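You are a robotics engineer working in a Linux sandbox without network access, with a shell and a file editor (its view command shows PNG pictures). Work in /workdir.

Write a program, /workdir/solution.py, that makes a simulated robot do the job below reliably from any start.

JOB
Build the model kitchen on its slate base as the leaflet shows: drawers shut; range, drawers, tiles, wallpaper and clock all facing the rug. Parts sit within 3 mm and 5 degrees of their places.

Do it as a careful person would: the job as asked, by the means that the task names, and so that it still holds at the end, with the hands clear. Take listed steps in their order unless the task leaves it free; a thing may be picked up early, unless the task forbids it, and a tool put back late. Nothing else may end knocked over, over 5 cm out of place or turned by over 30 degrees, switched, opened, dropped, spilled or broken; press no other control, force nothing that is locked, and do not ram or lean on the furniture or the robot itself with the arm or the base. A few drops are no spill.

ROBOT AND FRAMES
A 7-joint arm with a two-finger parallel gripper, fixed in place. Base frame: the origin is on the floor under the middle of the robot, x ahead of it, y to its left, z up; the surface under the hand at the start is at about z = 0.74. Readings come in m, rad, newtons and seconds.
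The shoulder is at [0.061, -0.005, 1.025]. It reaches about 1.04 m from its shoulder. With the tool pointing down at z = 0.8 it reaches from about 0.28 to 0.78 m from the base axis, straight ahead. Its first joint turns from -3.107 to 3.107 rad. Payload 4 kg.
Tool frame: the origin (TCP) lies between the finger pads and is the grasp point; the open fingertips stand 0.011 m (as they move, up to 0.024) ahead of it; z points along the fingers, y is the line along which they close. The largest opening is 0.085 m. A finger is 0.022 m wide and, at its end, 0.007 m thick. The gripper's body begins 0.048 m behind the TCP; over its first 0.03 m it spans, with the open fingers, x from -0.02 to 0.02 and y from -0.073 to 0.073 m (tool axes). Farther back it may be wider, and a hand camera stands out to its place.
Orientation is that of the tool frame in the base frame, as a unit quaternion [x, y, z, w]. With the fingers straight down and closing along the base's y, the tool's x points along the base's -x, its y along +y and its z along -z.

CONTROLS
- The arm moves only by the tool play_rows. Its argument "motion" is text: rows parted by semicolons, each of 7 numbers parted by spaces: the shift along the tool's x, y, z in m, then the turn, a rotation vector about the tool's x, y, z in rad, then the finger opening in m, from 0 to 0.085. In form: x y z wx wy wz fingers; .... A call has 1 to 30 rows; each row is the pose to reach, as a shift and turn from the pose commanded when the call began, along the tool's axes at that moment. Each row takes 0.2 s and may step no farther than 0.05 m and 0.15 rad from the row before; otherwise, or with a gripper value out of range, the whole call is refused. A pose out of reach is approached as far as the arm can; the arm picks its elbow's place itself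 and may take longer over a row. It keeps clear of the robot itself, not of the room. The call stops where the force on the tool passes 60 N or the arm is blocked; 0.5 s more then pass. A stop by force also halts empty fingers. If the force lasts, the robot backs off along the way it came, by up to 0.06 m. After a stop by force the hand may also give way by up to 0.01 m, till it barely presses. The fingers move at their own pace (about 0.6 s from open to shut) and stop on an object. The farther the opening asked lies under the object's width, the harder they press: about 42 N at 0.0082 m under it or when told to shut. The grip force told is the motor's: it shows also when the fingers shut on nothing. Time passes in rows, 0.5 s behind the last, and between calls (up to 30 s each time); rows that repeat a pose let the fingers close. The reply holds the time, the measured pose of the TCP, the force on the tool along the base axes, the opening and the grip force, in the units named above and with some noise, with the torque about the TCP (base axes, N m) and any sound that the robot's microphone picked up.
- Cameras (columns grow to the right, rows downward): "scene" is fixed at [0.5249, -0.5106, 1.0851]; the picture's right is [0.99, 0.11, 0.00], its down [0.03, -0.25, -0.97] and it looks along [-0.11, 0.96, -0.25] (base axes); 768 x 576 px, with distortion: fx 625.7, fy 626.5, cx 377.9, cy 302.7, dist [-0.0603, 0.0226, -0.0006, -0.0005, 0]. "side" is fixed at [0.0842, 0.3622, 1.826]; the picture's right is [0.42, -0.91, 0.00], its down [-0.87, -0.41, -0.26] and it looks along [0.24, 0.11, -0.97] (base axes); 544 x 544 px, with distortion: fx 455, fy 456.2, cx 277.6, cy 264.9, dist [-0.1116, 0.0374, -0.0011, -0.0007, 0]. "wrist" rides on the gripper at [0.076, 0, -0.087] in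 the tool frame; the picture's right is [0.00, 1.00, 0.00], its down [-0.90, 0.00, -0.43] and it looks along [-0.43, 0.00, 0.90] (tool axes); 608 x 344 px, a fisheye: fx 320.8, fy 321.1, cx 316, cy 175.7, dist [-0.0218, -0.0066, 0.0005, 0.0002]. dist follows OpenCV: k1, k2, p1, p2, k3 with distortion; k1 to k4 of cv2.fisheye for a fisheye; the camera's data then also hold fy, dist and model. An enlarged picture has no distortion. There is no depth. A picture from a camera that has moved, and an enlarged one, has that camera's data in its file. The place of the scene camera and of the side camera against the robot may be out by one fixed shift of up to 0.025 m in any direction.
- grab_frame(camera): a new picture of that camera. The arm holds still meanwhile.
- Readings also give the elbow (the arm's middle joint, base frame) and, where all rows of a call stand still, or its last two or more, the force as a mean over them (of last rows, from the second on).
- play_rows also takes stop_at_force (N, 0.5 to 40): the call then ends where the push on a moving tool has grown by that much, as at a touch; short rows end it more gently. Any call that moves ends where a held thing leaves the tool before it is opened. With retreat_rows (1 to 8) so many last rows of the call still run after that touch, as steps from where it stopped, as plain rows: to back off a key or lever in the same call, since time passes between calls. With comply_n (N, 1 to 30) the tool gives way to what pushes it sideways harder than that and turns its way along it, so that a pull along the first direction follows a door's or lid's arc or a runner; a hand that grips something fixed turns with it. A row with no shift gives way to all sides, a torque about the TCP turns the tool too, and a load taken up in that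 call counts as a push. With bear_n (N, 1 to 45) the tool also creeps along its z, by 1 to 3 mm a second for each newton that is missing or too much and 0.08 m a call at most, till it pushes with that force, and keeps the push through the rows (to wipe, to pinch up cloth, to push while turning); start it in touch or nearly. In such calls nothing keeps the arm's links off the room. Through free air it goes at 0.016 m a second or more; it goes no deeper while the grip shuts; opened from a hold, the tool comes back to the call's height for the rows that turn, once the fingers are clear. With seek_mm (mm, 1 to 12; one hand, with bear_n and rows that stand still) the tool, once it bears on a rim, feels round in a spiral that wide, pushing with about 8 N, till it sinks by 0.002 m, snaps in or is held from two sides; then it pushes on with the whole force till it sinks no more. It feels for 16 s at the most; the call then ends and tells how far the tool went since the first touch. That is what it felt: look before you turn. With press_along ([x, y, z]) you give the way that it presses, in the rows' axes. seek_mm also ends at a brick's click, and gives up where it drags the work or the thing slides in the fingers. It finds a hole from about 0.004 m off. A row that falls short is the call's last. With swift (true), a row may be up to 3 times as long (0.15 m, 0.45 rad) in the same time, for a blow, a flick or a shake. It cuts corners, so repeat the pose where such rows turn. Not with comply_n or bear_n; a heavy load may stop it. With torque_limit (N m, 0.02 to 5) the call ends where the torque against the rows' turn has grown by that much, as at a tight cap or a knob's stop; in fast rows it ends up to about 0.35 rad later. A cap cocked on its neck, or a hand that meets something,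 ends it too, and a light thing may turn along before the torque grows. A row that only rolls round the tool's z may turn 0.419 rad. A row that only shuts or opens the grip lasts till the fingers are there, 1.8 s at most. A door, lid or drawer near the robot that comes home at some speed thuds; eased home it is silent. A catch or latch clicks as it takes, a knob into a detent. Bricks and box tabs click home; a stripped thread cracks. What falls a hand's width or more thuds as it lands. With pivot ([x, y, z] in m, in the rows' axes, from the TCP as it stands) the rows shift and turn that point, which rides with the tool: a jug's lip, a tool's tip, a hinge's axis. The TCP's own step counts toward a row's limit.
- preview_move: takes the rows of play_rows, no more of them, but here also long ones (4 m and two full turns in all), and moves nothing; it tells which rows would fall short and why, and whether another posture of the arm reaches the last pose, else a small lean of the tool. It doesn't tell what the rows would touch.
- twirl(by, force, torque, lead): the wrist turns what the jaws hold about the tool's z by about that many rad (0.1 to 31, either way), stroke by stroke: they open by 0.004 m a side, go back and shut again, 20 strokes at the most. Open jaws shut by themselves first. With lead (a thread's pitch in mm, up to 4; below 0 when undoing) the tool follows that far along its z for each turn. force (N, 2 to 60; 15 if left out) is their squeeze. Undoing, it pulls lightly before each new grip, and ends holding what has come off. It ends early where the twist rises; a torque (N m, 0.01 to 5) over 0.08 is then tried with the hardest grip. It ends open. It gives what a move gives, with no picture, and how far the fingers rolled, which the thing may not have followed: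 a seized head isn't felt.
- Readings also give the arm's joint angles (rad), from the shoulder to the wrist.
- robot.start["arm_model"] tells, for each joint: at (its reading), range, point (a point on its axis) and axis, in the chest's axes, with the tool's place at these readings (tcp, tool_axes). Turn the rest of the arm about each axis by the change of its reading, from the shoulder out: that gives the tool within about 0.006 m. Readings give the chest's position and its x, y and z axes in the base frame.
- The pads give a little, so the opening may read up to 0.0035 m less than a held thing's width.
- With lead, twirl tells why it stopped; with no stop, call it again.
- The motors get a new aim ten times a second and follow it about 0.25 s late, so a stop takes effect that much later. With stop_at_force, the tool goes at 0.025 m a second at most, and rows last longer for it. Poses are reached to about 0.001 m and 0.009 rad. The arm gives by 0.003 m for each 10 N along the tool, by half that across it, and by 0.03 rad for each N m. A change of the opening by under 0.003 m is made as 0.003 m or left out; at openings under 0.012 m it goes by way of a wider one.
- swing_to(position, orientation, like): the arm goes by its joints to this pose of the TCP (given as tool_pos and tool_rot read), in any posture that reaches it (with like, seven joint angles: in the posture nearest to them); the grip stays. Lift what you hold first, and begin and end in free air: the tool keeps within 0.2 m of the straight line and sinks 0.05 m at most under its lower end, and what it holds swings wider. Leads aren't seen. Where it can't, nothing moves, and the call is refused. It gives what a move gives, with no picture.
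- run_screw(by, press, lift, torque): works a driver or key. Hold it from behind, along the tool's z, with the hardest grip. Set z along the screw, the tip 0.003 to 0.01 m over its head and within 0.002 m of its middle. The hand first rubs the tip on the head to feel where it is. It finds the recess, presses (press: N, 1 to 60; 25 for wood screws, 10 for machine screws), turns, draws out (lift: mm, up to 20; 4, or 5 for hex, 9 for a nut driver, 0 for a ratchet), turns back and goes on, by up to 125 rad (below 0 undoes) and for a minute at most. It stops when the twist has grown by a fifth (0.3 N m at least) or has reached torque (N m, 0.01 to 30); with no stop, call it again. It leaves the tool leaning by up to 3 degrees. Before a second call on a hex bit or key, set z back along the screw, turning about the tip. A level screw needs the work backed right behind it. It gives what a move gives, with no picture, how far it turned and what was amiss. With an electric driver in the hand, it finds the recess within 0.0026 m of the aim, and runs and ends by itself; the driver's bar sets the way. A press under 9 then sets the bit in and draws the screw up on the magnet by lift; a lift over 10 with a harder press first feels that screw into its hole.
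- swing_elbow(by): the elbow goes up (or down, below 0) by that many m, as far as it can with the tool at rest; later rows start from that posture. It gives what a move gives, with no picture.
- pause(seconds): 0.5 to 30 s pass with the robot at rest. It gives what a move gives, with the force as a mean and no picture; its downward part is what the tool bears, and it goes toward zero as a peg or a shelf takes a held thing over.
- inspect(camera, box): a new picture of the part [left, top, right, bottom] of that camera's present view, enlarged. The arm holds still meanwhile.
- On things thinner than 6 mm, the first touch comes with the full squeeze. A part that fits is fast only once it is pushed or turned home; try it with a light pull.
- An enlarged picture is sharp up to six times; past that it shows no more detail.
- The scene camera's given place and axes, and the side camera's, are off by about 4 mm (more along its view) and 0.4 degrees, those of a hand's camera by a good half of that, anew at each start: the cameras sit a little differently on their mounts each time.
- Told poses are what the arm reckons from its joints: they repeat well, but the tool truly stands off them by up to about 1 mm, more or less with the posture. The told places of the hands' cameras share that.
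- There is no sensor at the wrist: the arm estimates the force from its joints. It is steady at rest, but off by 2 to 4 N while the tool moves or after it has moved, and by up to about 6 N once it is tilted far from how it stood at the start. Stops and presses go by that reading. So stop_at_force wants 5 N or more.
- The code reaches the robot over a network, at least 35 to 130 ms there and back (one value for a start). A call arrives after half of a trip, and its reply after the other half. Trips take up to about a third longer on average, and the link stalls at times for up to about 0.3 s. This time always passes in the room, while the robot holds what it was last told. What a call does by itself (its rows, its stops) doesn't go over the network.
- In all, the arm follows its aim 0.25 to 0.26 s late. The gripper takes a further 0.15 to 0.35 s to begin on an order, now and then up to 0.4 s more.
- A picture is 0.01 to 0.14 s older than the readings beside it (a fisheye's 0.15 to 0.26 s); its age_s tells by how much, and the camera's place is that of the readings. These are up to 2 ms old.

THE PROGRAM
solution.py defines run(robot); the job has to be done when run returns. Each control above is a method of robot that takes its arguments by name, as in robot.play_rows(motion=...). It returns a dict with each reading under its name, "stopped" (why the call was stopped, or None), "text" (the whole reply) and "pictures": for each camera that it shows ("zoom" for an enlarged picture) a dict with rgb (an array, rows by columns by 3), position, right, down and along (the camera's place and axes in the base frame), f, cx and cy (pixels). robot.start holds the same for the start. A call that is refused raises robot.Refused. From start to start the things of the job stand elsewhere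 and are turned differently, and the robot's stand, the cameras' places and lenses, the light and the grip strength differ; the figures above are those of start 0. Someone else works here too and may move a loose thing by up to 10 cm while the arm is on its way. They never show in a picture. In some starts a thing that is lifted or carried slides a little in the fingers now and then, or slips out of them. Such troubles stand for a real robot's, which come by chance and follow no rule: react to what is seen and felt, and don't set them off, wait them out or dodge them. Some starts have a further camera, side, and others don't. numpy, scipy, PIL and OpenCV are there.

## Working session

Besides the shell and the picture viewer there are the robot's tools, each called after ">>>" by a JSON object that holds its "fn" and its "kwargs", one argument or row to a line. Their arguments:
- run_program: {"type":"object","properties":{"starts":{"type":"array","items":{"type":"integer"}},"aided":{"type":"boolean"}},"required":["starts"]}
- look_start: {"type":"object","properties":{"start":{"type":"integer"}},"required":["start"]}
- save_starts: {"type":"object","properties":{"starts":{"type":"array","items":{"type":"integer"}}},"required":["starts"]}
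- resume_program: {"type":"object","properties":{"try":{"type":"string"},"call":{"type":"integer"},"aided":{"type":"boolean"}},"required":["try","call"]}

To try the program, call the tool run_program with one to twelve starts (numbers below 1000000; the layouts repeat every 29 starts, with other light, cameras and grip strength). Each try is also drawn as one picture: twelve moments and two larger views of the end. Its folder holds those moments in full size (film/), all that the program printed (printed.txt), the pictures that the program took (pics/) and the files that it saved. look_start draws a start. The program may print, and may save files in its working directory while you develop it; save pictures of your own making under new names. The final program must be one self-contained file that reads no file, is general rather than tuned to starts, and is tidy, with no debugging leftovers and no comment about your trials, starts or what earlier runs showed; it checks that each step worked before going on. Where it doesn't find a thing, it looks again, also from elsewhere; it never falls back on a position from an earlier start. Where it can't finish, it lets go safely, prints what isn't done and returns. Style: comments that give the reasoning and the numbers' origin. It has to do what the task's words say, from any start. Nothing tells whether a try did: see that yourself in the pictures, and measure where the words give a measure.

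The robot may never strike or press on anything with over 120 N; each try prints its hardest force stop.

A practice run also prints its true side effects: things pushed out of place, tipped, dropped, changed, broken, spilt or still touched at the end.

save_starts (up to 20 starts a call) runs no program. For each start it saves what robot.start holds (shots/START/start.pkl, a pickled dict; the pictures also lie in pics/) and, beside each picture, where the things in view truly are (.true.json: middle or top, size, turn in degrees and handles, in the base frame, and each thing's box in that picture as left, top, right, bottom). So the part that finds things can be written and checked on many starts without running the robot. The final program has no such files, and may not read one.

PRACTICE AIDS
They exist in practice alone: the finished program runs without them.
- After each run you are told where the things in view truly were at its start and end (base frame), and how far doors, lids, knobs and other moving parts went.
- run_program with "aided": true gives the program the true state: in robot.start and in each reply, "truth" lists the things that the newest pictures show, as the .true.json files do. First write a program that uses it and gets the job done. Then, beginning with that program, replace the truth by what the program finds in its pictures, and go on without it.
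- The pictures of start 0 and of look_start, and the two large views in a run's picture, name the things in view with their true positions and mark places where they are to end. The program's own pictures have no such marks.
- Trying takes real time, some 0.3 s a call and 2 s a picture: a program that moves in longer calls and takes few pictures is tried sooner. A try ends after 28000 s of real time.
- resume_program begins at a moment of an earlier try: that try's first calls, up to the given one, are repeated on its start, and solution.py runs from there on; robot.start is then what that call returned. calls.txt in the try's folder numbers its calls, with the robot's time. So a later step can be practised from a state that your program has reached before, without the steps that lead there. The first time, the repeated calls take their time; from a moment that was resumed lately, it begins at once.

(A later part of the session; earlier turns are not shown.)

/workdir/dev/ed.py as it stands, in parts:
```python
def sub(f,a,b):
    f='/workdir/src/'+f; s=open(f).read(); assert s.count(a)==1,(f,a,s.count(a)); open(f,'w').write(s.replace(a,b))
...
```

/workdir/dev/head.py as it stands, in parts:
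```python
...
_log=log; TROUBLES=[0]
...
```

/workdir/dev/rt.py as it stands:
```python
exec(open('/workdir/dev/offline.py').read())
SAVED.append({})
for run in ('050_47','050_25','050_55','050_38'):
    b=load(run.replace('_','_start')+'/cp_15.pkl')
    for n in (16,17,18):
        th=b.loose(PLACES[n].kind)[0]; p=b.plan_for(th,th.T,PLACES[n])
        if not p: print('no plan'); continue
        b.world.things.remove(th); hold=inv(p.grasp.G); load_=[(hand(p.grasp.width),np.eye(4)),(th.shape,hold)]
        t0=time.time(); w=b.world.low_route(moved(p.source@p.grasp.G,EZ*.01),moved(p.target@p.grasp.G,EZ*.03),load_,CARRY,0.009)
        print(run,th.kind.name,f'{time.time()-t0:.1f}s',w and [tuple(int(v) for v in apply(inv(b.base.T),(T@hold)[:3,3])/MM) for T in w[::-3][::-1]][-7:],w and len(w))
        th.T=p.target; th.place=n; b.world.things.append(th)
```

```bash
cd /workdir && ls && cat dev/head.py | tail -40 && cat dev/r.sh && wc -l src/*.py
```

```text
dev
pics
runs
shots
solution.py
src
src_045
src_046
src_047
src_048
src_050
start0
view
            s.n+=1; return f(**kw)
        return g
KINDS={k.name:k for k in list(globals().values()) if isinstance(k,Kind)}
def checkpoint(b,name):
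    a=b.arm; th=b.world.things
    st=dict(n=b.robot.n,things=[(t.kind.name,{k:v for k,v in t.__dict__.items() if k not in('kind','shape','support')},th.index(t.support) if getattr(t,'support',None) else None) for t in th],fences=b.world.fences,table=b.world.table,
            arm={k:getattr(a,k) for k in('lens','mount','offset','aim','grip','reply','errors','bend')},start=b.robot.start,
            b={k:v for k,v in b.__dict__.items() if k not in('robot','arm','world','base','held','trace','reserved','lost')})
    pickle.dump(st,open(f'cp_{name}.pkl','wb')); log('CHECKPOINT',name,b.robot.n)
def restore(cls,robot,path):
    st=pickle.load(open('/workdir/runs/'+path,'rb')); r=Counted(robot,st['n']); r.start=st['start']; b=cls(r); ROBOT.append(b)
    b.arm.__dict__.update({'bend':np.eye(4),**st['arm']}); b.arm.note(st['arm']['reply']); b.__dict__.update(st['b']); b.world.fences=st['fences']; b.world.table=st.get('table',st['b'].get('table'))
    for n,d,_ in st['things']:
        t=b.world.add(KINDS.get(n) or Kind("scene camera", Shape([box(-80, 80, -80, 80, -350, 80)], step=20)),None); t.__dict__.update(d)
    for t,(_,_,k) in zip(b.world.things,st['things']):
        if k is not None: t.support=b.world.things[k]
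    b.base=b.world.all(BASE)[0]
    return b
def snap(b,name,X,half=0.16,cam='scene'):
    p=b.robot.start['pictures'][cam]; d=X-p['position']; z=d@p['along']
    u=np.array([d@p['right'],d@p['down']])/z*p['f']+[p['cx'],p['cy']]; s=half/z*p['f']; W=np.array(p['rgb'].shape[1::-1])
    u=np.clip(u,s,W-s); r=b.robot.inspect(camera=cam,box=[int(v) for v in (*(u-s),*(u+s))])
    cv2.imwrite(f'my_{name}.png',r['pictures']['zoom']['rgb'][...,::-1])
def wobble(b,thing,place,width):
    T0=b.arm.aim; tg=b.base.T@place.T; side=np.sign((inv(tg)@T0)[0,0])
    def top():
        v=b.arm.picture(apply(b.arm.tool,(0.03,0,0.0)),0.035); X=np.array([[side*thing.shape.hi[0]-side*0.012,0,thing.shape.hi[2] if thing.kind in IN_RACK else 0.0173]])
        sh=thing.shape.weighted((np.abs(thing.shape.p[:,2]-X[0,2])<1e-4).astype(int))
        f=max((refine(sh,tg@flat(0,y*MM,0),[v],(1,0.7,0.5),(0.1*MM,MM,0,0,0,0.003)) for y in np.arange(-5,5.1,1)),key=lambda f:f.share)
        return round((inv(tg)@f.T)[1,3]/MM,2),round(f.share,2)
    log('WOBBLE first',top(),'hand',apply(inv(tg),b.arm.tool[:3,3])[1]/MM)
    for off in (0,1.2,-1.2,2.2,-2.2,0):
        b.arm.set_grip(width-2*MM)
        b.move([moved(T0,tg[:3,1]*(off+2)*MM),moved(T0,tg[:3,1]*off*MM)] if off==0 else [moved(T0,tg[:3,1]*off*MM)],pressing=True) if 0 else b.move([moved(T0,tg[:3,1]*off*MM)],pressing=True)
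        a=top(); b.arm.set_grip(width+14*MM); c=top(); b.arm.pause(3); log('WOBBLE',off,'held',a,'free',c,'later',top())
_log=log; TROUBLES=[0]
def log(*a):
    _log(*a); TROUBLES[0]+=bool(a) and a[0]=='TROUBLE'
    if ROBOT and a and (a[0]=='TROUBLE' or str(a[0]).startswith('hunt')) and (ROBOT[0].arm.reply['time_s']>LIMIT[0] or TROUBLES[0]>LIMIT[1] or 'nowhere' in str(a[1:])): raise KeyboardInterrupt('dev abort')
LIMIT=[5000,14]
#!/bin/bash
# short report of runs NNN
for d in /workdir/runs/$1_*; do echo "--- $(basename $d): $(grep -c BUILT $d/log.txt) built; $(grep COMPARE $d/log.txt | cut -d' ' -f2-)"; grep -E "TROUBLE|DROPPED|UNFOLD|Error|Trouble:|stage|hunt|GAVEUP|nudge|AUDIT|DONE|swing|straighten|adopted|group|missing \['" $d/log.txt | grep -v "injected\|raise \|log(" | sed 's/np.float64//g; s/array//g; s/the arm stopped (stopped in row [0-9]*: the held thing left.*/SLIP/; s/  */ /g' | cut -c1-${2:-130}; done
   183 src/a_geom.py
   185 src/b_arm.py
   315 src/c_view.py
   164 src/d_parts.py
   221 src/e_world.py
   145 src/f_find.py
   355 src/g_scout.py
   127 src/h_grasp.py
   364 src/i_hand.py
   211 src/j_build.py
   419 src/k_panel.py
   325 src/l_job.py
    15 src/m_run.py
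  3029 total
[03:30] Run 045 (8 starts ALL run in parallel, 50 min; 2 cut off in take_stock - memory suspected, 3 GB). 8,11,2,3,13 complete; 6 failed (false 'mantel did not stay').
```

```bash
cd /workdir && python3 - <<'E'
s=open('dev/head.py').read()
old=s[s.index("_log=log; TROUBLES=[0]"):]
new='''_log=log; TROUBLES=[0,0]
def log(*a):
    _log(*a); TROUBLES[0]+=bool(a) and a[0]=='TROUBLE'
    if ROBOT and a and (a[0]=='TROUBLE' or str(a[0]).startswith('hunt')):
        TROUBLES[1]+='nowhere' in str(a[1:])
        if ROBOT[0].arm.reply['time_s']>LIMIT[0] or TROUBLES[0]>LIMIT[1] or TROUBLES[1]>2: raise KeyboardInterrupt('dev abort')
LIMIT=[5600,22]
'''
open('dev/head.py','w').write(s.replace(old,new))
E
cat src/e_world.py; cat solution.py
```

```text
# ---------------------------------------------------------------- what stands where, and ways through it

class Trouble(Exception):
    """A step did not go as planned."""


class Thing:
    def __init__(self, kind, T):
        self.kind, self.shape, self.T = kind, kind.shape, T
        self.place = None  # its number in PLACES once it is built in
        self.doubtful = False  # found again after it got away, and not yet studied

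    @property
    def centre(self):
        return apply(self.T, self.shape.middle)

    @property
    def body(self):
        return self.shape, self.T


SIGHT = CAMERA[:3, :3] @ unit(np.array([0, -0.16, 1]))  # the middle of what the fingers leave free
GAZES = np.array([(0, 0, 0, side, -lean, roll) for lean in np.arange(-0.45, 1.1, 0.1) for side in np.arange(-3, 4) * 0.2
                  for roll in np.arange(-6, 7) * 0.47])
GAZE_AXES = np.array([from_polar(gaze)[:3, :3] for gaze in GAZES])
CRUISE_MARGIN, LOW_MARGIN = 12 * MM, 7 * MM
SWEEP = np.array([0.5, 1, 1, 0.2, 0.2, 0.13])  # how far a unit of each polar number moves the hand's corners


def lowest(bodies):
    return min(apply(T, shape.corners)[:, 2].min() for shape, T in bodies)


def unwound(T):
    """Polar numbers whose roll counts on as the wrist's last joint does."""
    c, q = polar(T), joints(T)
    return c if q is None else np.r_[c[:5], q[6] + wrap(c[5] - q[6])]


class World:
    def __init__(self):
        self.things = []
        self.fences = {}  # planes (inward normal, a point) beyond which the room is unknown
        self.table = None  # lines (outward normal, offset) within which there is table for sure
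        self.random = np.random.default_rng(0)

    def add(self, kind, T):
        self.things.append(Thing(kind, T))
        return self.things[-1]

    def all(self, kind):
        return [thing for thing in self.things if thing.kind is kind]

    def supposing(self, things, D=None):
        """A copy of the world in which these things have been moved by D, or are gone."""
        world = copy.copy(self)
        world.things = [thing for thing in self.things if thing not in things]
        world.things += [Thing(thing.kind, D @ thing.T) for thing in things if D is not None]
        return world

    def bodies(self, *but):
        return [thing.body for thing in self.things if thing not in but]

    def clearance(self, bodies, limit, but=()):
        """The least gap between these bodies and the other things, or `limit` if all are wider."""
        others = self.bodies(*but)
        centres = np.array([apply(T, shape.middle) for shape, T in others]).reshape(-1, 3)
        radii = np.array([shape.radius for shape, _ in others])
        for shape, T in bodies:
            corners = apply(T, shape.corners)
            limit = min(limit, *(((corners - point) @ normal).min() for normal, point in self.fences.values()), np.inf)
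            away = np.linalg.norm(centres - centres.clip(corners.min(0), corners.max(0)), axis=1) - radii
            for k in np.flatnonzero(away < max(limit, 0)):
                limit = gap(shape, T, *others[k], limit)
        return limit

    def route(self, start, goal, load, floor, but=()):
        """Legs of tool poses that take the load (shapes with their poses in the tool frame) to the goal.

        Legs are straight in polar numbers, so they curve round the robot. Trees of legs grow from
        both ends, first upwards, until a free leg joins them.
        """
        def at(T):
            return [(shape, T @ G) for shape, G in load]

        ends = np.array([unwound(start), unwound(goal)])
        tight = np.array([self.clearance(at(T), CRUISE_MARGIN, but) for T in (start, goal)]) - MM
        low = np.array([lowest(at(T)) for T in (start, goal)]) - 2 * MM

        def leg(a, b):
            count = int(np.linalg.norm((b - a) * SWEEP) / 0.012) + 1
            return a + (b - a) * (np.arange(1, count + 1) / count)[:, None]

        def free(a, b):
            for c in self.random.permutation(leg(a, b)):
                # Where an end is tight or low, the way may be so too, but only close to that end.
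                T, gone = from_polar(c), np.linalg.norm((c - ends) * SWEEP, axis=1)
                margin = min(CRUISE_MARGIN, *(tight + 0.1 * gone))
                if joints(T) is None and gone[0] > 0.03 or lowest(at(T)) < min(floor, *(low + 0.3 * gone)):
                    return False
                if self.clearance(at(T), margin, but) < margin:
                    return False
            return True

        trees = [[ends[0]]], [[ends[1]]]
        way = list(ends) if free(*ends) else None
        for k in range(1500 * (way is None)):
            mine, theirs = trees[k % 2], trees[1 - k % 2]
            some = [mine[j] for j in self.random.integers(len(mine), size=5)]
            if k < 12:
                path, step = mine[0], np.array([0, 0, 0.04 * (1 + k // 2), 0, 0, 0])
            elif k % 6 < 4:  # short steps climb out of a narrow place
                path, step = max(some, key=lambda path: min(path[-1][2], 1.05)), [0, 0, 0.02, 0, 0, 0] + self.random.normal(0, 0.012, 6) / SWEEP
            else:
                path, easy = some[0], np.r_[some[0][-1][0], 0.5, 1.05, 0, 0, some[0][-1][5]]
                step = self.random.random(6) * (easy - path[-1]) + self.random.normal(0, 0.08 * self.random.random(), 6) / SWEEP
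            path = path + [path[-1] + step]
            if free(*path[-2:]):
                mine.append(path)
                near = sorted(theirs, key=lambda other: np.linalg.norm((other[-1] - path[-1]) * SWEEP))[:6]
                other = next((other for other in near if free(path[-1], other[-1])), None)
                if other is not None:
                    way = (path + other[::-1])[::1 - 2 * (k % 2)]
                    break
        if way is None:
            raise Trouble("no free way")
        legs = []
        while len(way) > 1:
            k = next(k for k in range(len(way) - 1, 0, -1) if k == 1 or free(way[0], way[k]))
            legs.append([from_polar(c) for c in leg(way[0], way[k])[::-2][::-1]])
            way = way[k:]
        return legs

    def inland(self, X):
        """How far the points are from where the table may end."""
        return -(X[..., :2] @ self.table[:, :2].T + self.table[:, 2]).max(-1)

    def harm(self, X, radius):
        """A measure of the harm done if a thing of that radius falls at these points: on other things, or off the table."""
        harm = 1 + 30 * np.clip(1 - (self.inland(X) - radius) / 0.08, 0, 2) ** 2
        for shape, T in self.bodies():
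            corners = apply(T, shape.corners)
            sides = ConvexHull(corners[:, :2]).equations
            away = (X[..., :2] @ sides[:, :2].T + sides[:, 2]).max(-1) - radius
            height = min(corners[:, 2].max() - TABLE, 0.15)
            harm += (3 + 60 * height) * np.clip(1 - away / (0.01 + 0.4 * height), 0, 1)
        for panel in self.all(TILES):  # the arm is too short to lean the hand in behind it
            x, y, _ = np.moveaxis(apply(inv(panel.T), X), -1, 0)
            harm += 300 * (np.abs(x) < 0.11) * (y > 0) * (y < 0.07)
        return harm

    def low_route(self, start, goal, load, floor, wanted):
        """Tool poses that keep the last shape of the load low, and over bare table where that can be done.

        Many ways round two corners are graded from above; the best is then raised wherever it is not free.
        """
        def at(T):
            return [(shape, T @ G) for shape, G in load]

        shape, hold = load[-1]
        a, b = (apply(T @ hold, shape.middle) for T in (start, goal))
        ends, (first, last) = np.array([unwound(start), unwound(goal)]), np.linspace(a, b, 4)[1:3]
        bends = self.random.normal(size=(400, 2, 3)) * [1, 1, 0] * np.linspace(0, 0.16, 400)[:, None, None] + [first, last]
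        corners = np.concatenate([np.tile(a, (400, 1, 1)), bends, np.tile(b, (400, 1, 1))], 1)
        lengths = np.linalg.norm(np.diff(corners[..., :2], axis=1), axis=2) + 1e-6
        harm = self.harm(np.linspace(corners[:, :-1], corners[:, 1:], 15), min(shape.radius, 0.04)).mean(0)
        tight = np.array([self.clearance(at(T), wanted) for T in (start, goal)]) - MM
        yaw = np.sum((ends[1] - ends[0])[[0, 5]])
        for k, level in itertools.product(np.argsort(np.sum(harm * lengths, 1))[:12], (True, False)):
            gone = np.r_[0, np.cumsum(lengths[k])]
            shares = np.linspace(0, 1, int(np.hypot(gone[-1], np.linalg.norm((ends[1] - ends[0])[3:] * SWEEP[3:])) / 0.012) + 3)
            way = []
            for s in shares:
                X = np.array([np.interp(s * gone[-1], gone, corners[k, :, j]) for j in range(3)])
                # Turning about the upright keeps the load level; where the arm cannot do that, its own lean counts.
                T = spin(EZ * s * yaw) @ between(start, spin(EZ * -yaw) @ goal, s) if level else from_polar(ends[0] + s * (ends[1] - ends[0]))
                T = moved(T, X - apply(T @ hold, shape.middle))
                T = moved(T, EZ * (floor - lowest(at(T))))
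                margin = min(wanted, *(tight + 0.1 * gone[-1] * np.array([s, 1 - s])))
                while T[2, 3] < 1.3 and self.clearance(at(T), margin) < margin:
                    T = moved(T, EZ * 5 * MM)
                way.append(T)
            # Each step is made at the height of its higher end, and rising begins ahead of time.
            z = np.array([T[2, 3] for T in way])
            z[[0, -1]] = start[2, 3], goal[2, 3]
            z = (z - 0.025 * np.maximum(np.abs(np.subtract.outer(*[np.arange(len(z))] * 2)) - 1, 0)).max(1)
            way = [moved(T, EZ * (height - T[2, 3])) for T, height in zip(way, z)]
            if all(joints(T) is not None for T in way[1:]):
                return way + [goal]
        return None

    def viewpoint(self, points, far, towards, start, floor, but=()):
        """A free tool pose that shows the points from about `far` away, in about the direction `towards`."""
        X = points.mean(0)
        axes = turn(EZ * polar(pose(X))[0]) @ GAZE_AXES
        cost = np.arccos(np.clip(axes @ SIGHT @ -unit(towards), -1, 1))
        cost += 0.08 * np.abs(GAZES[:, 5] - polar(start)[5]) + 0.15 * np.hypot(GAZES[:, 3], GAZES[:, 4])
        stretches = 1.12 ** np.arange(8)
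        cost = cost[:, None] + np.log(stretches)
        best, least = None, np.inf
        for k, j in zip(*np.unravel_index(np.argsort(cost, axis=None), cost.shape)):
            if cost[k, j] > min(least, 2.5):
                break
            eye = X - axes[k] @ SIGHT * far * stretches[j]
            T = pose(eye - axes[k] @ CAMERA[:3, 3], axes[k])
            bodies = [(hand(WIDE_OPEN), T)]
            # With the elbow bent by more than 2.2 rad the arm comes near the robot's body.
            if T[2, 3] < floor or (q := joints(T)) is None or q[3] > 2.2 or lowest(bodies) < floor:
                continue
            if self.clearance(bodies, 2 * CRUISE_MARGIN) > 1.5 * CRUISE_MARGIN:
                hidden = np.zeros(len(points), bool)
                for shape, U in self.bodies(*but):
                    hidden |= shape.hides(apply(inv(U), points), apply(inv(U), eye))
                total = cost[k, j] + 2 * hidden.mean() + 2 * max(q[0] - MAST, 0)
                if total < least:
                    best, least = T, total
        if best is None:
            raise Trouble("no place to look from")
        return best
exec(open('/workdir/dev/head.py').read())
def run(robot):
    b=Builder(Counted(robot)); ROBOT.append(b)
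    try:
        b.take_stock(); compare(b); checkpoint(b,'stock'); del SAVED[:]
        b.build_all(); log('DONE')
    except BaseException: log(traceback.format_exc())
    try: b.let_go()
    except Exception: log(traceback.format_exc())
    log('CPU',round(time.process_time())); dump(b)
```

```bash
cd /workdir && cat src/l_job.py src/m_run.py
```

```text
# ---------------------------------------------------------------- the whole job

TRIES = 10  # for one place, counting the moves that put a fallen part right


class Builder(PanelFitter):
    """Builds the kitchen, one place after the other, and puts right what goes wrong on the way."""

    def __init__(self, robot):
        super().__init__(robot)
        self.lost = []  # what has got away and is still to be found
        self.swung = None  # while the rack is swung forward: by which end, and its heading before

    def next_place(self):
        return next((number for number in range(len(PLACES)) if not self.part_at(number)), None)

    def behind_rack(self, thing):
        x, y, _ = apply(inv(self.world.all(RACK)[0].T), thing.centre)
        return abs(x) < 0.2 and y > 0.05 and bool(self.loose(WALL))

    def pull_rack(self, thing):
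        """Swings the rack forward, so that the leaning hand gets to a part behind it."""
        group, options, choice = self.rack_group(), grasps(thing.kind, [thing.T[2, :3]], SKEWS), None
        movable = [other for other in self.loose(*PINCHES) if other is not thing]
        side = 1 if apply(inv(group[0].T), thing.centre + 0.1 * unit(SHOULDER - thing.centre))[0] > 0 else -1
        for angle in np.array([12, 18, 24]) * DEG:
            swept = [(part.shape, self.swing(side, s * angle) @ part.T) for part in group for s in (0, 0.33, 0.67, 1)]
            if self.world.clearance(swept[3::4], 2 * MM, group + movable) < 2 * MM:
                break
            choice, self.reserved = angle, swept
            if feasible(self.world.supposing(group, self.swing(side, 0.7 * angle)), thing, thing.T, options):
                break
        if choice is None:
            raise Trouble("no room to move the rack")
        for other in movable:
            if min(gap(*body, *other.body, 5 * MM) for body in self.reserved) < 4 * MM:
                self.clear_away(other)
        heading = yaw_of(group[0].T)
        self.swing_rack(side, choice)
        self.swung = side, heading

    def return_rack(self, kind):
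        """Swings the rack back once no part of that kind is behind it. If that cannot be done, it is still within its limits."""
        if not self.swung or self.held or kind is not WALL and any(map(self.behind_rack, self.loose(kind))):
            return
        (side, heading), self.swung, self.reserved = self.swung, None, []
        angle = side * wrap(yaw_of(self.world.all(RACK)[0].T) - heading)
        if abs(angle) > 4 * DEG and self.rack_hook(side, angle):
            self.swing_rack(side, angle)

    def clear_away(self, thing):
        self.study(thing)
        if not self.stage(thing):
            self.nudge(thing)

    def blocker(self, thing, X, possible):
        """Another loose part near X that has to go to make something possible, if there is one."""
        near = sorted((other for other in self.loose(*PINCHES) if other is not thing), key=lambda other: np.linalg.norm(other.centre - X))[:4]
        count = next((k for k in range(len(near) + 1) if possible(self.world.supposing(near[:k]))), 0)
        return near[count - 1] if count else None

    def make_way(self, thing, place):
        """Does one thing towards getting a part to its place, where no single grasp does that."""
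        spots, options = self.free_spots(thing, thing.kind.upright)[:1], grasps(thing.kind, [thing.T[2, :3]])
        other = self.blocker(thing, self.target(place)[:3, 3], lambda world: all(self.plan_for(thing, T, place, world) for T in spots))
        if not other and self.stage(thing, place):
            return
        other = other or self.blocker(thing, thing.centre, lambda world: feasible(world, thing, thing.T, options))
        if other:
            self.clear_away(other)
        elif self.behind_rack(thing) and not self.swung:
            self.pull_rack(thing)
        else:
            self.nudge(thing)

    def fetch(self, place):
        """Takes a loose part for that place, with a grasp that suits the place too."""
        if not self.loose(place.kind):
            self.search_table([place.kind])
        loose = self.loose(place.kind)
        if not loose:
            raise Trouble(f"the {place.kind.name} is nowhere to be seen")
        plans = [self.plan_for(thing, thing.T, place) for thing in loose]
        costs = [plan.cost if plan else 9 + polar(thing.T)[1] for plan, thing in zip(plans, loose)]
        # What has fallen onto the base is in the way there.
        thing = loose[np.argmin([cost - 20 * self.on_base(thing) for cost, thing in zip(costs, loose)])]
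        for _ in range(6):
            self.study(thing)
            plan = self.plan_for(thing, thing.T, place)
            if plan:
                log("plan", thing.kind.name, round(plan.cost, 2), plan.grasp.G[:3, 3] / MM, plan.grasp.G[:3, 2], plan.opening, plan.release)  # DEV
                self.take(thing, plan)
                return plan
            self.make_way(thing, place)
            self.return_rack(place.kind)
        raise Trouble(f"no way to take the {thing.kind.name}")

    def in_place(self, thing, T):
        return any(np.less(apart(U @ pose(thing.shape.middle), T @ pose(thing.shape.middle)), NEAR_ENOUGH).all()
                   for U in (alike(thing.kind, thing.T) if thing.kind.turns != ROUND else [thing.T @ spin(EZ * yaw_of(inv(thing.T) @ T))]))

    def adopt(self, place):
        """A loose part that has come to rest in that place by itself, or a drawer that only needs shutting."""
        for thing in self.loose(place.kind):
            out = -(inv(self.target(place)) @ thing.T)[1, 3] * (place.kind is DRAWER)
            if -2 * MM < out < 0.035 and self.in_place(thing, self.target(place) @ flat(0, -out, 0)):
                if out > MM:
                    poses = [thing.T @ pose(DRAWER_FRONT + (0, -0.03, 0.035), turn(EZ * way) @ DOWN) for way in (np.pi / 2, -np.pi / 2)]
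                    self.arm.grip = PUSHING_GAP
                    self.go(max(poses, key=lambda T: self.fits_hand([T], PUSHING_GAP)))
                    self.push_shut(thing, place)
                return thing
        return None

    def build(self, number):
        place = PLACES[number]
        log(f"=== {number} {place.kind.name}")  # DEV
        self.return_rack(place.kind)
        thing = self.adopt(place)
        log("adopted") if thing else None  # DEV
        if not thing and place.kind in IN_RACK:
            thing = self.held or self.fetch_panel(place)
            self.slot_in(place)
        elif not thing:
            plan, thing = self.fetch(place), self.held
            {DRAWER: self.slide_in, MANTEL: self.cap}.get(place.kind, self.seat)(place, plan)
        thing.place = number
        print(f"Built in: {place.kind.name} ({number + 1} of {len(PLACES)}).")
        D = inv(self.base.T @ place.T) @ thing.T  # DEV
        log(f"BUILT {number} {place.kind.name}", D[:3, 3] / MM, round(yaw_of(D) / DEG, 1))  # DEV

    def straighten(self, thing):
        """A panel can stay leaning in its slot. Gripping it, or the mantel on it, sets it upright."""
        T = self.base.T @ PLACES[thing.place].T
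        if thing.kind is MANTEL:
            options = [(grasp.G, grasp.width) for grasp in grasps(MANTEL, [EZ], pinches=[(EY, box(12, 28, -9.9, 9.9, 5, 17.3))])]
        else:
            options = [(moved(G, EX * -G[0, 3] * inward), width) for inward in (1, 0) for side in (1, -1)
                       for G, width in [panel_grasp(thing.kind, side, 0.016)]]
        for G, width in options:
            if self.fits_hand([T @ G, moved(T @ G, EZ * 0.05)], width + 0.016, thing):
                log("straighten", thing.kind.name)  # DEV
                self.arm.grip = width + 0.016
                self.go(moved(T @ G, EZ * 0.05))
                self.enter(T @ G, stop_at_force=TOUCH)
                self.arm.set_grip(width - SQUEEZE)
                if thing.kind is WALL:  # lifted a little, its foot comes free of what it has stuck on
                    self.move([moved(self.arm.aim, EZ * z) for z in (0.004, -0.001)], stride=0.002, pressing=True)
                    self.arm.pause()
                    log("  reseated", self.arm.force)  # DEV
                self.arm.set_grip(width + SLACK_GRIP)
                self.arm.pause()
                self.arm.set_grip(width + 0.016)
                self.back_out()
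                return self.shift(self.part_at(PLACES[thing.place].on) if thing.kind is MANTEL else thing,
                                  self.base.T @ PLACES[PLACES[thing.place].on].T if thing.kind is MANTEL else T)
        raise Trouble(f"no way to set the {thing.kind.name} upright")

    def survey(self):
        """Measures the model afresh from several sides. A part that is not in its place counts as loose again."""
        self.arm.tag = "survey"  # DEV
        self.arm.grip, built = WIDE_OPEN, self.built()
        spots = [(x, 0.01, 0.04) for x in (-0.085, 0, 0.085)] + [(x, 0.045, 0.14) for x in (0.06, -0.06)] * (not self.loose(TILES))
        for again in (False, True):
            views = self.looks((around(apply(self.base.T, spot), 0.04), 0.24, self.base.T[:3, :3] @ (side, -0.7, 1), 0.085, [self.base, *built])
                               for spot in spots for side in (-0.45, 0.45))
            self.shift(self.base, self.locate([self.base, *built], views, self.base.T).T)
            self.shift(self.base, self.fit(self.base, views).T)
            fits = [self.fit_model([view], (4, 3) + CLOSE_FIT) for view in views]
            if np.average([fit.share for fit in fits], weights=[fit.length + 1e-6 for fit in fits]) > SEEN:
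                break
            if again:
                raise Trouble("the base does not show")
            self.find_group([self.base, *built])
        # What is left of the arm's own error differs with the posture, so each view is shifted until it agrees on the base.
        for view, fit in zip(views, fits):
            if fit.share > SEEN and fit.length > 0.3 and apart(fit.T, self.base.T)[0] < 3.5 * MM:
                view.correct(self.base.T @ inv(fit.T))
        for thing in built:
            if thing.kind in (MANTEL, *IN_RACK):  # these can lean, and take along what is on them
                fit = self.fit(thing, views, reaches=(5, 4, 3) + CLOSE_FIT)
                if fit.share > SEEN and fit.length > 0.4:
                    self.shift(thing, fit.T)
        for thing in built[::-1]:
            # What carries a part that is in its place is in its own too, and is mostly hidden.
            if not any(PLACES[other.place].on == thing.place for other in self.built()):
                self.audit(thing, views)

    def audit(self, thing, views):
        """Keeps a part as built unless the pictures clearly show it elsewhere, or nowhere."""
        place, others, turning = PLACES[thing.place], self.world.bodies(thing), thing.kind.turns != ROUND
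        home = refine(thing.shape, thing.T, views, (1.5, 1, 0.8, 0.8), (0.5 * MM,) * 3 + (0.01, 0.01, 0.01 * turning), others, blur=BLUR)
        fits = [self.fit(thing, views, reaches=(6, 4, 3) + CLOSE_FIT)]
        if thing.kind is CLOCK:
            fits += [self.fit(thing, views, thing.T @ spin(EZ * np.pi))]
        if thing.kind is not DRAWER:  # it may stand on its peg
            slack = (2 * MM,) * 3 + (0.08, 0.08, 0.06 * turning)
            fits += [refine(thing.shape, moved(thing.T, EZ * place.sink), views, (3,) + CLOSE_FIT, slack, others, blur=BLUR)]
        best = max(fits, key=lambda fit: fit.share)
        D, F = (inv(self.base.T @ place.T) @ T for T in (home.T, best.T))  # DEV
        log(f"  audit {thing.place} {thing.kind.name[:5]} {home.share:.2f} {home.length / MM:.0f}", D[:3, 3] / MM, turn_of(D) / DEG, f"best {best.share:.2f}", F[:3, 3] / MM, turn_of(F) / DEG)  # DEV
        if home.length < 0.1 or home.share > max(best.share - 0.15, 0.35):
            return
        if best.share < SEEN:
            log("AUDIT gone", thing.kind.name)  # DEV
            thing.place = None
            self.lost.append(Lost(thing, "is not in its place", True))
        elif not self.in_place(Thing(thing.kind, best.T), self.target(place)):
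            log("AUDIT loose", thing.kind.name)  # DEV
            thing.T, thing.place = best.T, None

    def leaning(self):
        """The built parts that stand on or in a slot and lean out of their places."""
        return [thing for thing in self.world.things if thing.kind in (MANTEL, WALL) and thing.place is not None
                and abs(apply(inv(self.base.T @ PLACES[thing.place].T), thing.centre)[1]) > 1.5 * MM]

    def free_hand(self):
        """Gets the hand empty and clear of the things. A panel stays in it, as it cannot be put aside."""
        self.arm.pause()
        if self.held and self.arm.stop and self.held.kind not in IN_RACK:  # it has met something, so it is not where it was thought to be
            self.trace = None
        if self.held and not self.holding():
            self.held.T = self.arm.tool @ self.hold
            log("DROPPED", self.held.kind.name, "at", apply(inv(self.base.T), self.held.centre) / MM)  # DEV
            self.lost.append(Lost(self.held, "fell", True))
            self.held = None
        if not self.held and self.arm.opening > self.arm.grip + 3 * MM:
            self.arm.set_grip(self.arm.opening + 8 * MM)
        self.back_out()
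        if self.held and self.nipped:  # it is back in its slot
            self.release(self.arm.opening + PANEL_ROOM)
            self.move([self.arm.aim @ pose(EZ * -0.06)])
        self.nipped = False
        if self.held and self.held.kind in IN_RACK:
            return self.move([moved(self.arm.aim, EZ * 0.01)])
        if self.held:
            self.put_aside()
        self.move([moved(self.arm.aim, EZ * max(self.floor + 0.03 - self.arm.aim[2, 3], 0))])
        self.arm.set_grip(WIDE_OPEN)

    def let_go(self):
        """Leaves the hand empty, open and high above the table, whatever has gone before."""
        if self.holding():
            with contextlib.suppress(Trouble):
                self.back_out()
                self.put_aside()
        if self.holding():  # wherever it is, it is lowered until it rests on something
            self.arm.follow([moved(self.arm.aim, EZ * (TABLE - lowest(self.load_at(self.arm.aim))))], 0.004, stop_at_force=TOUCH)
            self.release(self.arm.opening + 8 * MM)
        self.held = None
        with contextlib.suppress(Trouble):
            self.back_out()
        self.climb(TALLEST + 0.04 - self.arm.aim[2, 3])
        self.arm.set_grip(WIDE_OPEN)

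    def find_panel(self, panel):
        """A panel that has got away may still stand in the base or the rack, and have been moved with that."""
        place = next(place for place in PLACES if place.kind is panel.kind)
        rack = self.world.all(RACK)[0]
        self.world.things = [thing for thing in self.world.things if thing is not panel] + [panel]
        if apart(panel.T, self.target(place))[0] < 0.03:
            self.survey()
            fit = self.fit_slotted(panel, place, self.slant_views(panel))
        elif apart(panel.T, rack.T @ IN_RACK[panel.kind])[0] < 0.05:
            panel.T = rack.T @ IN_RACK[panel.kind]
            self.find_group(self.rack_group())
            fit = self.fit(panel, self.slant_views(panel), reaches=(8, 6, 5, 4, 3) + CLOSE_FIT)
        else:
            fit = Fit(panel.T, 0, 0)
        if fit.share > SEEN:
            panel.T = fit.T
        else:
            self.world.things.remove(panel)
            self.find_again(panel, True)

    def recover(self):
        self.arm.tag = "recover"  # DEV
        self.free_hand()
        while self.lost and not self.held:
            thing, fallen = self.lost[0].thing, self.lost[0].fallen
            if thing is self.base or thing.place is not None:
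                self.survey()
            elif thing.kind in IN_RACK:
                self.find_panel(thing)
            else:
                self.world.things = [other for other in self.world.things if other is not thing]
                self.find_again(thing, fallen)
            self.lost.pop(0)

    def build_all(self):
        """Goes on until a survey finds every part in its place. There is one before the wall too, which bars the way to the rest."""
        failures, troubled, surveyed = collections.Counter(), False, False
        while True:
            number = self.next_place()
            try:
                if troubled or self.lost:
                    self.recover()
                    if failures[number] in (3, 7) and not self.held:  # the fault may lie with what is built
                        self.survey()
                    troubled = False
                elif number in (None, len(PLACES) - 1) and not surveyed and not self.held:
                    self.survey()
                    surveyed = not self.lost
                elif number in (None, len(PLACES) - 1) and self.leaning() and failures["leaning"] < 4 and not self.held:
                    failures["leaning"] += 1
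                    self.straighten(self.leaning()[0])
                    surveyed = False
                elif number is None:
                    return
                else:
                    failures[number] += 1
                    self.build(number)
                    checkpoint(self, str(number))  # DEV
                    surveyed = False
            except Exception as trouble:  # a refused call, or a fit that breaks down on a poor picture, is met in the same way
                log("TROUBLE", trouble)  # DEV
                print(f"Setback: {trouble}.")
                log("BUG", traceback.format_exc()) if not isinstance(trouble, Trouble) else None  # DEV
                failures[number] += troubled or number is None
                self.lost += [trouble] * isinstance(trouble, Lost)
                troubled = True
                if failures[number] > TRIES:
                    raise


def run(robot):
    builder = Builder(robot)
    try:
        builder.take_stock()
        builder.build_all()
        print("The kitchen is built, and all its parts were measured in their places.")
    except Exception as trouble:  # whatever it is, the hand still has to let go
        undone = [place.kind.name for number, place in enumerate(PLACES) if not builder.part_at(number)]
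        print(f"Not finished: {trouble}. Not built in: {', '.join(undone) or 'nothing, but the last check failed'}.")
    try:
        builder.let_go()
    except (Trouble, robot.Refused) as trouble:
        print(f"The hand could not be taken clear: {trouble}.")
```

```bash
cd /workdir && python3 - <<'E'
exec(open('/workdir/dev/ed.py').read())
sub('e_world.py',"harm += 300 * (np.abs(x) < 0.11) * (y > 0) * (y < 0.07)","harm += 300 * (np.abs(x) < 0.11) * (y > -0.015) * (y < 0.07)")
E
timeout 500 python3 dev/rt.py 2>&1 | tail -20; cp -r src src_051
```

```text
050_47 plant 0.7s [(-151, 115, 81), (-185, 113, 81), (-170, 88, 56), (-150, 61, 96), (-120, 50, 136), (-86, 45, 141), (-64, 43, 153)] 41
050_47 vase 1.5s [(163, 8, 86), (130, 12, 106), (96, 16, 131), (63, 19, 136), (29, 23, 136), (-4, 27, 141), (-18, 43, 153)] 31
050_47 clock 0.9s [(193, 55, -13), (168, 46, 51), (142, 37, 121), (117, 28, 136), (91, 19, 136), (72, 29, 141), (61, 43, 153)] 43
050_25 plant 1.4s [(72, -49, 31), (39, -56, 26), (7, -58, 26), (-11, -30, 86), (-31, -2, 101), (-51, 24, 141), (-64, 43, 153)] 39
050_25 vase 1.3s [(115, -71, 11), (83, -58, 31), (52, -46, 41), (21, -34, 81), (2, -8, 106), (-10, 22, 141), (-19, 43, 153)] 26
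050_25 clock 1.2s [(104, -60, 41), (97, -41, 86), (89, -23, 86), (81, -5, 106), (73, 12, 136), (65, 31, 141), (60, 43, 153)] 28
050_55 plant 1.8s [(117, 16, 136), (82, 15, 131), (47, 14, 126), (12, 13, 126), (-22, 12, 126), (-50, 24, 141), (-64, 43, 153)] 43
050_55 vase 1.7s [(144, 21, 96), (115, 5, 101), (82, 5, 91), (48, 6, 96), (15, 6, 106), (-7, 24, 141), (-19, 43, 153)] 31
050_55 clock 1.5s [(142, 28, 86), (126, 27, 136), (109, 27, 136), (93, 26, 136), (77, 26, 141), (65, 33, 141), (60, 43, 153)] 35
050_38 plant 1.1s [(52, -87, 11), (20, -79, 11), (-10, -65, 31), (-26, -37, 81), (-40, -6, 101), (-54, 23, 141), (-63, 44, 153)] 28
050_38 vase 2.1s [(78, -43, 86), (53, -66, 31), (32, -68, 31), (18, -38, 81), (4, -7, 106), (-9, 23, 141), (-18, 43, 153)] 44
050_38 clock 1.0s [(199, 69, 1), (174, 55, 61), (148, 41, 111), (123, 27, 136), (97, 13, 136), (75, 30, 141), (61, 43, 153)] 31
```

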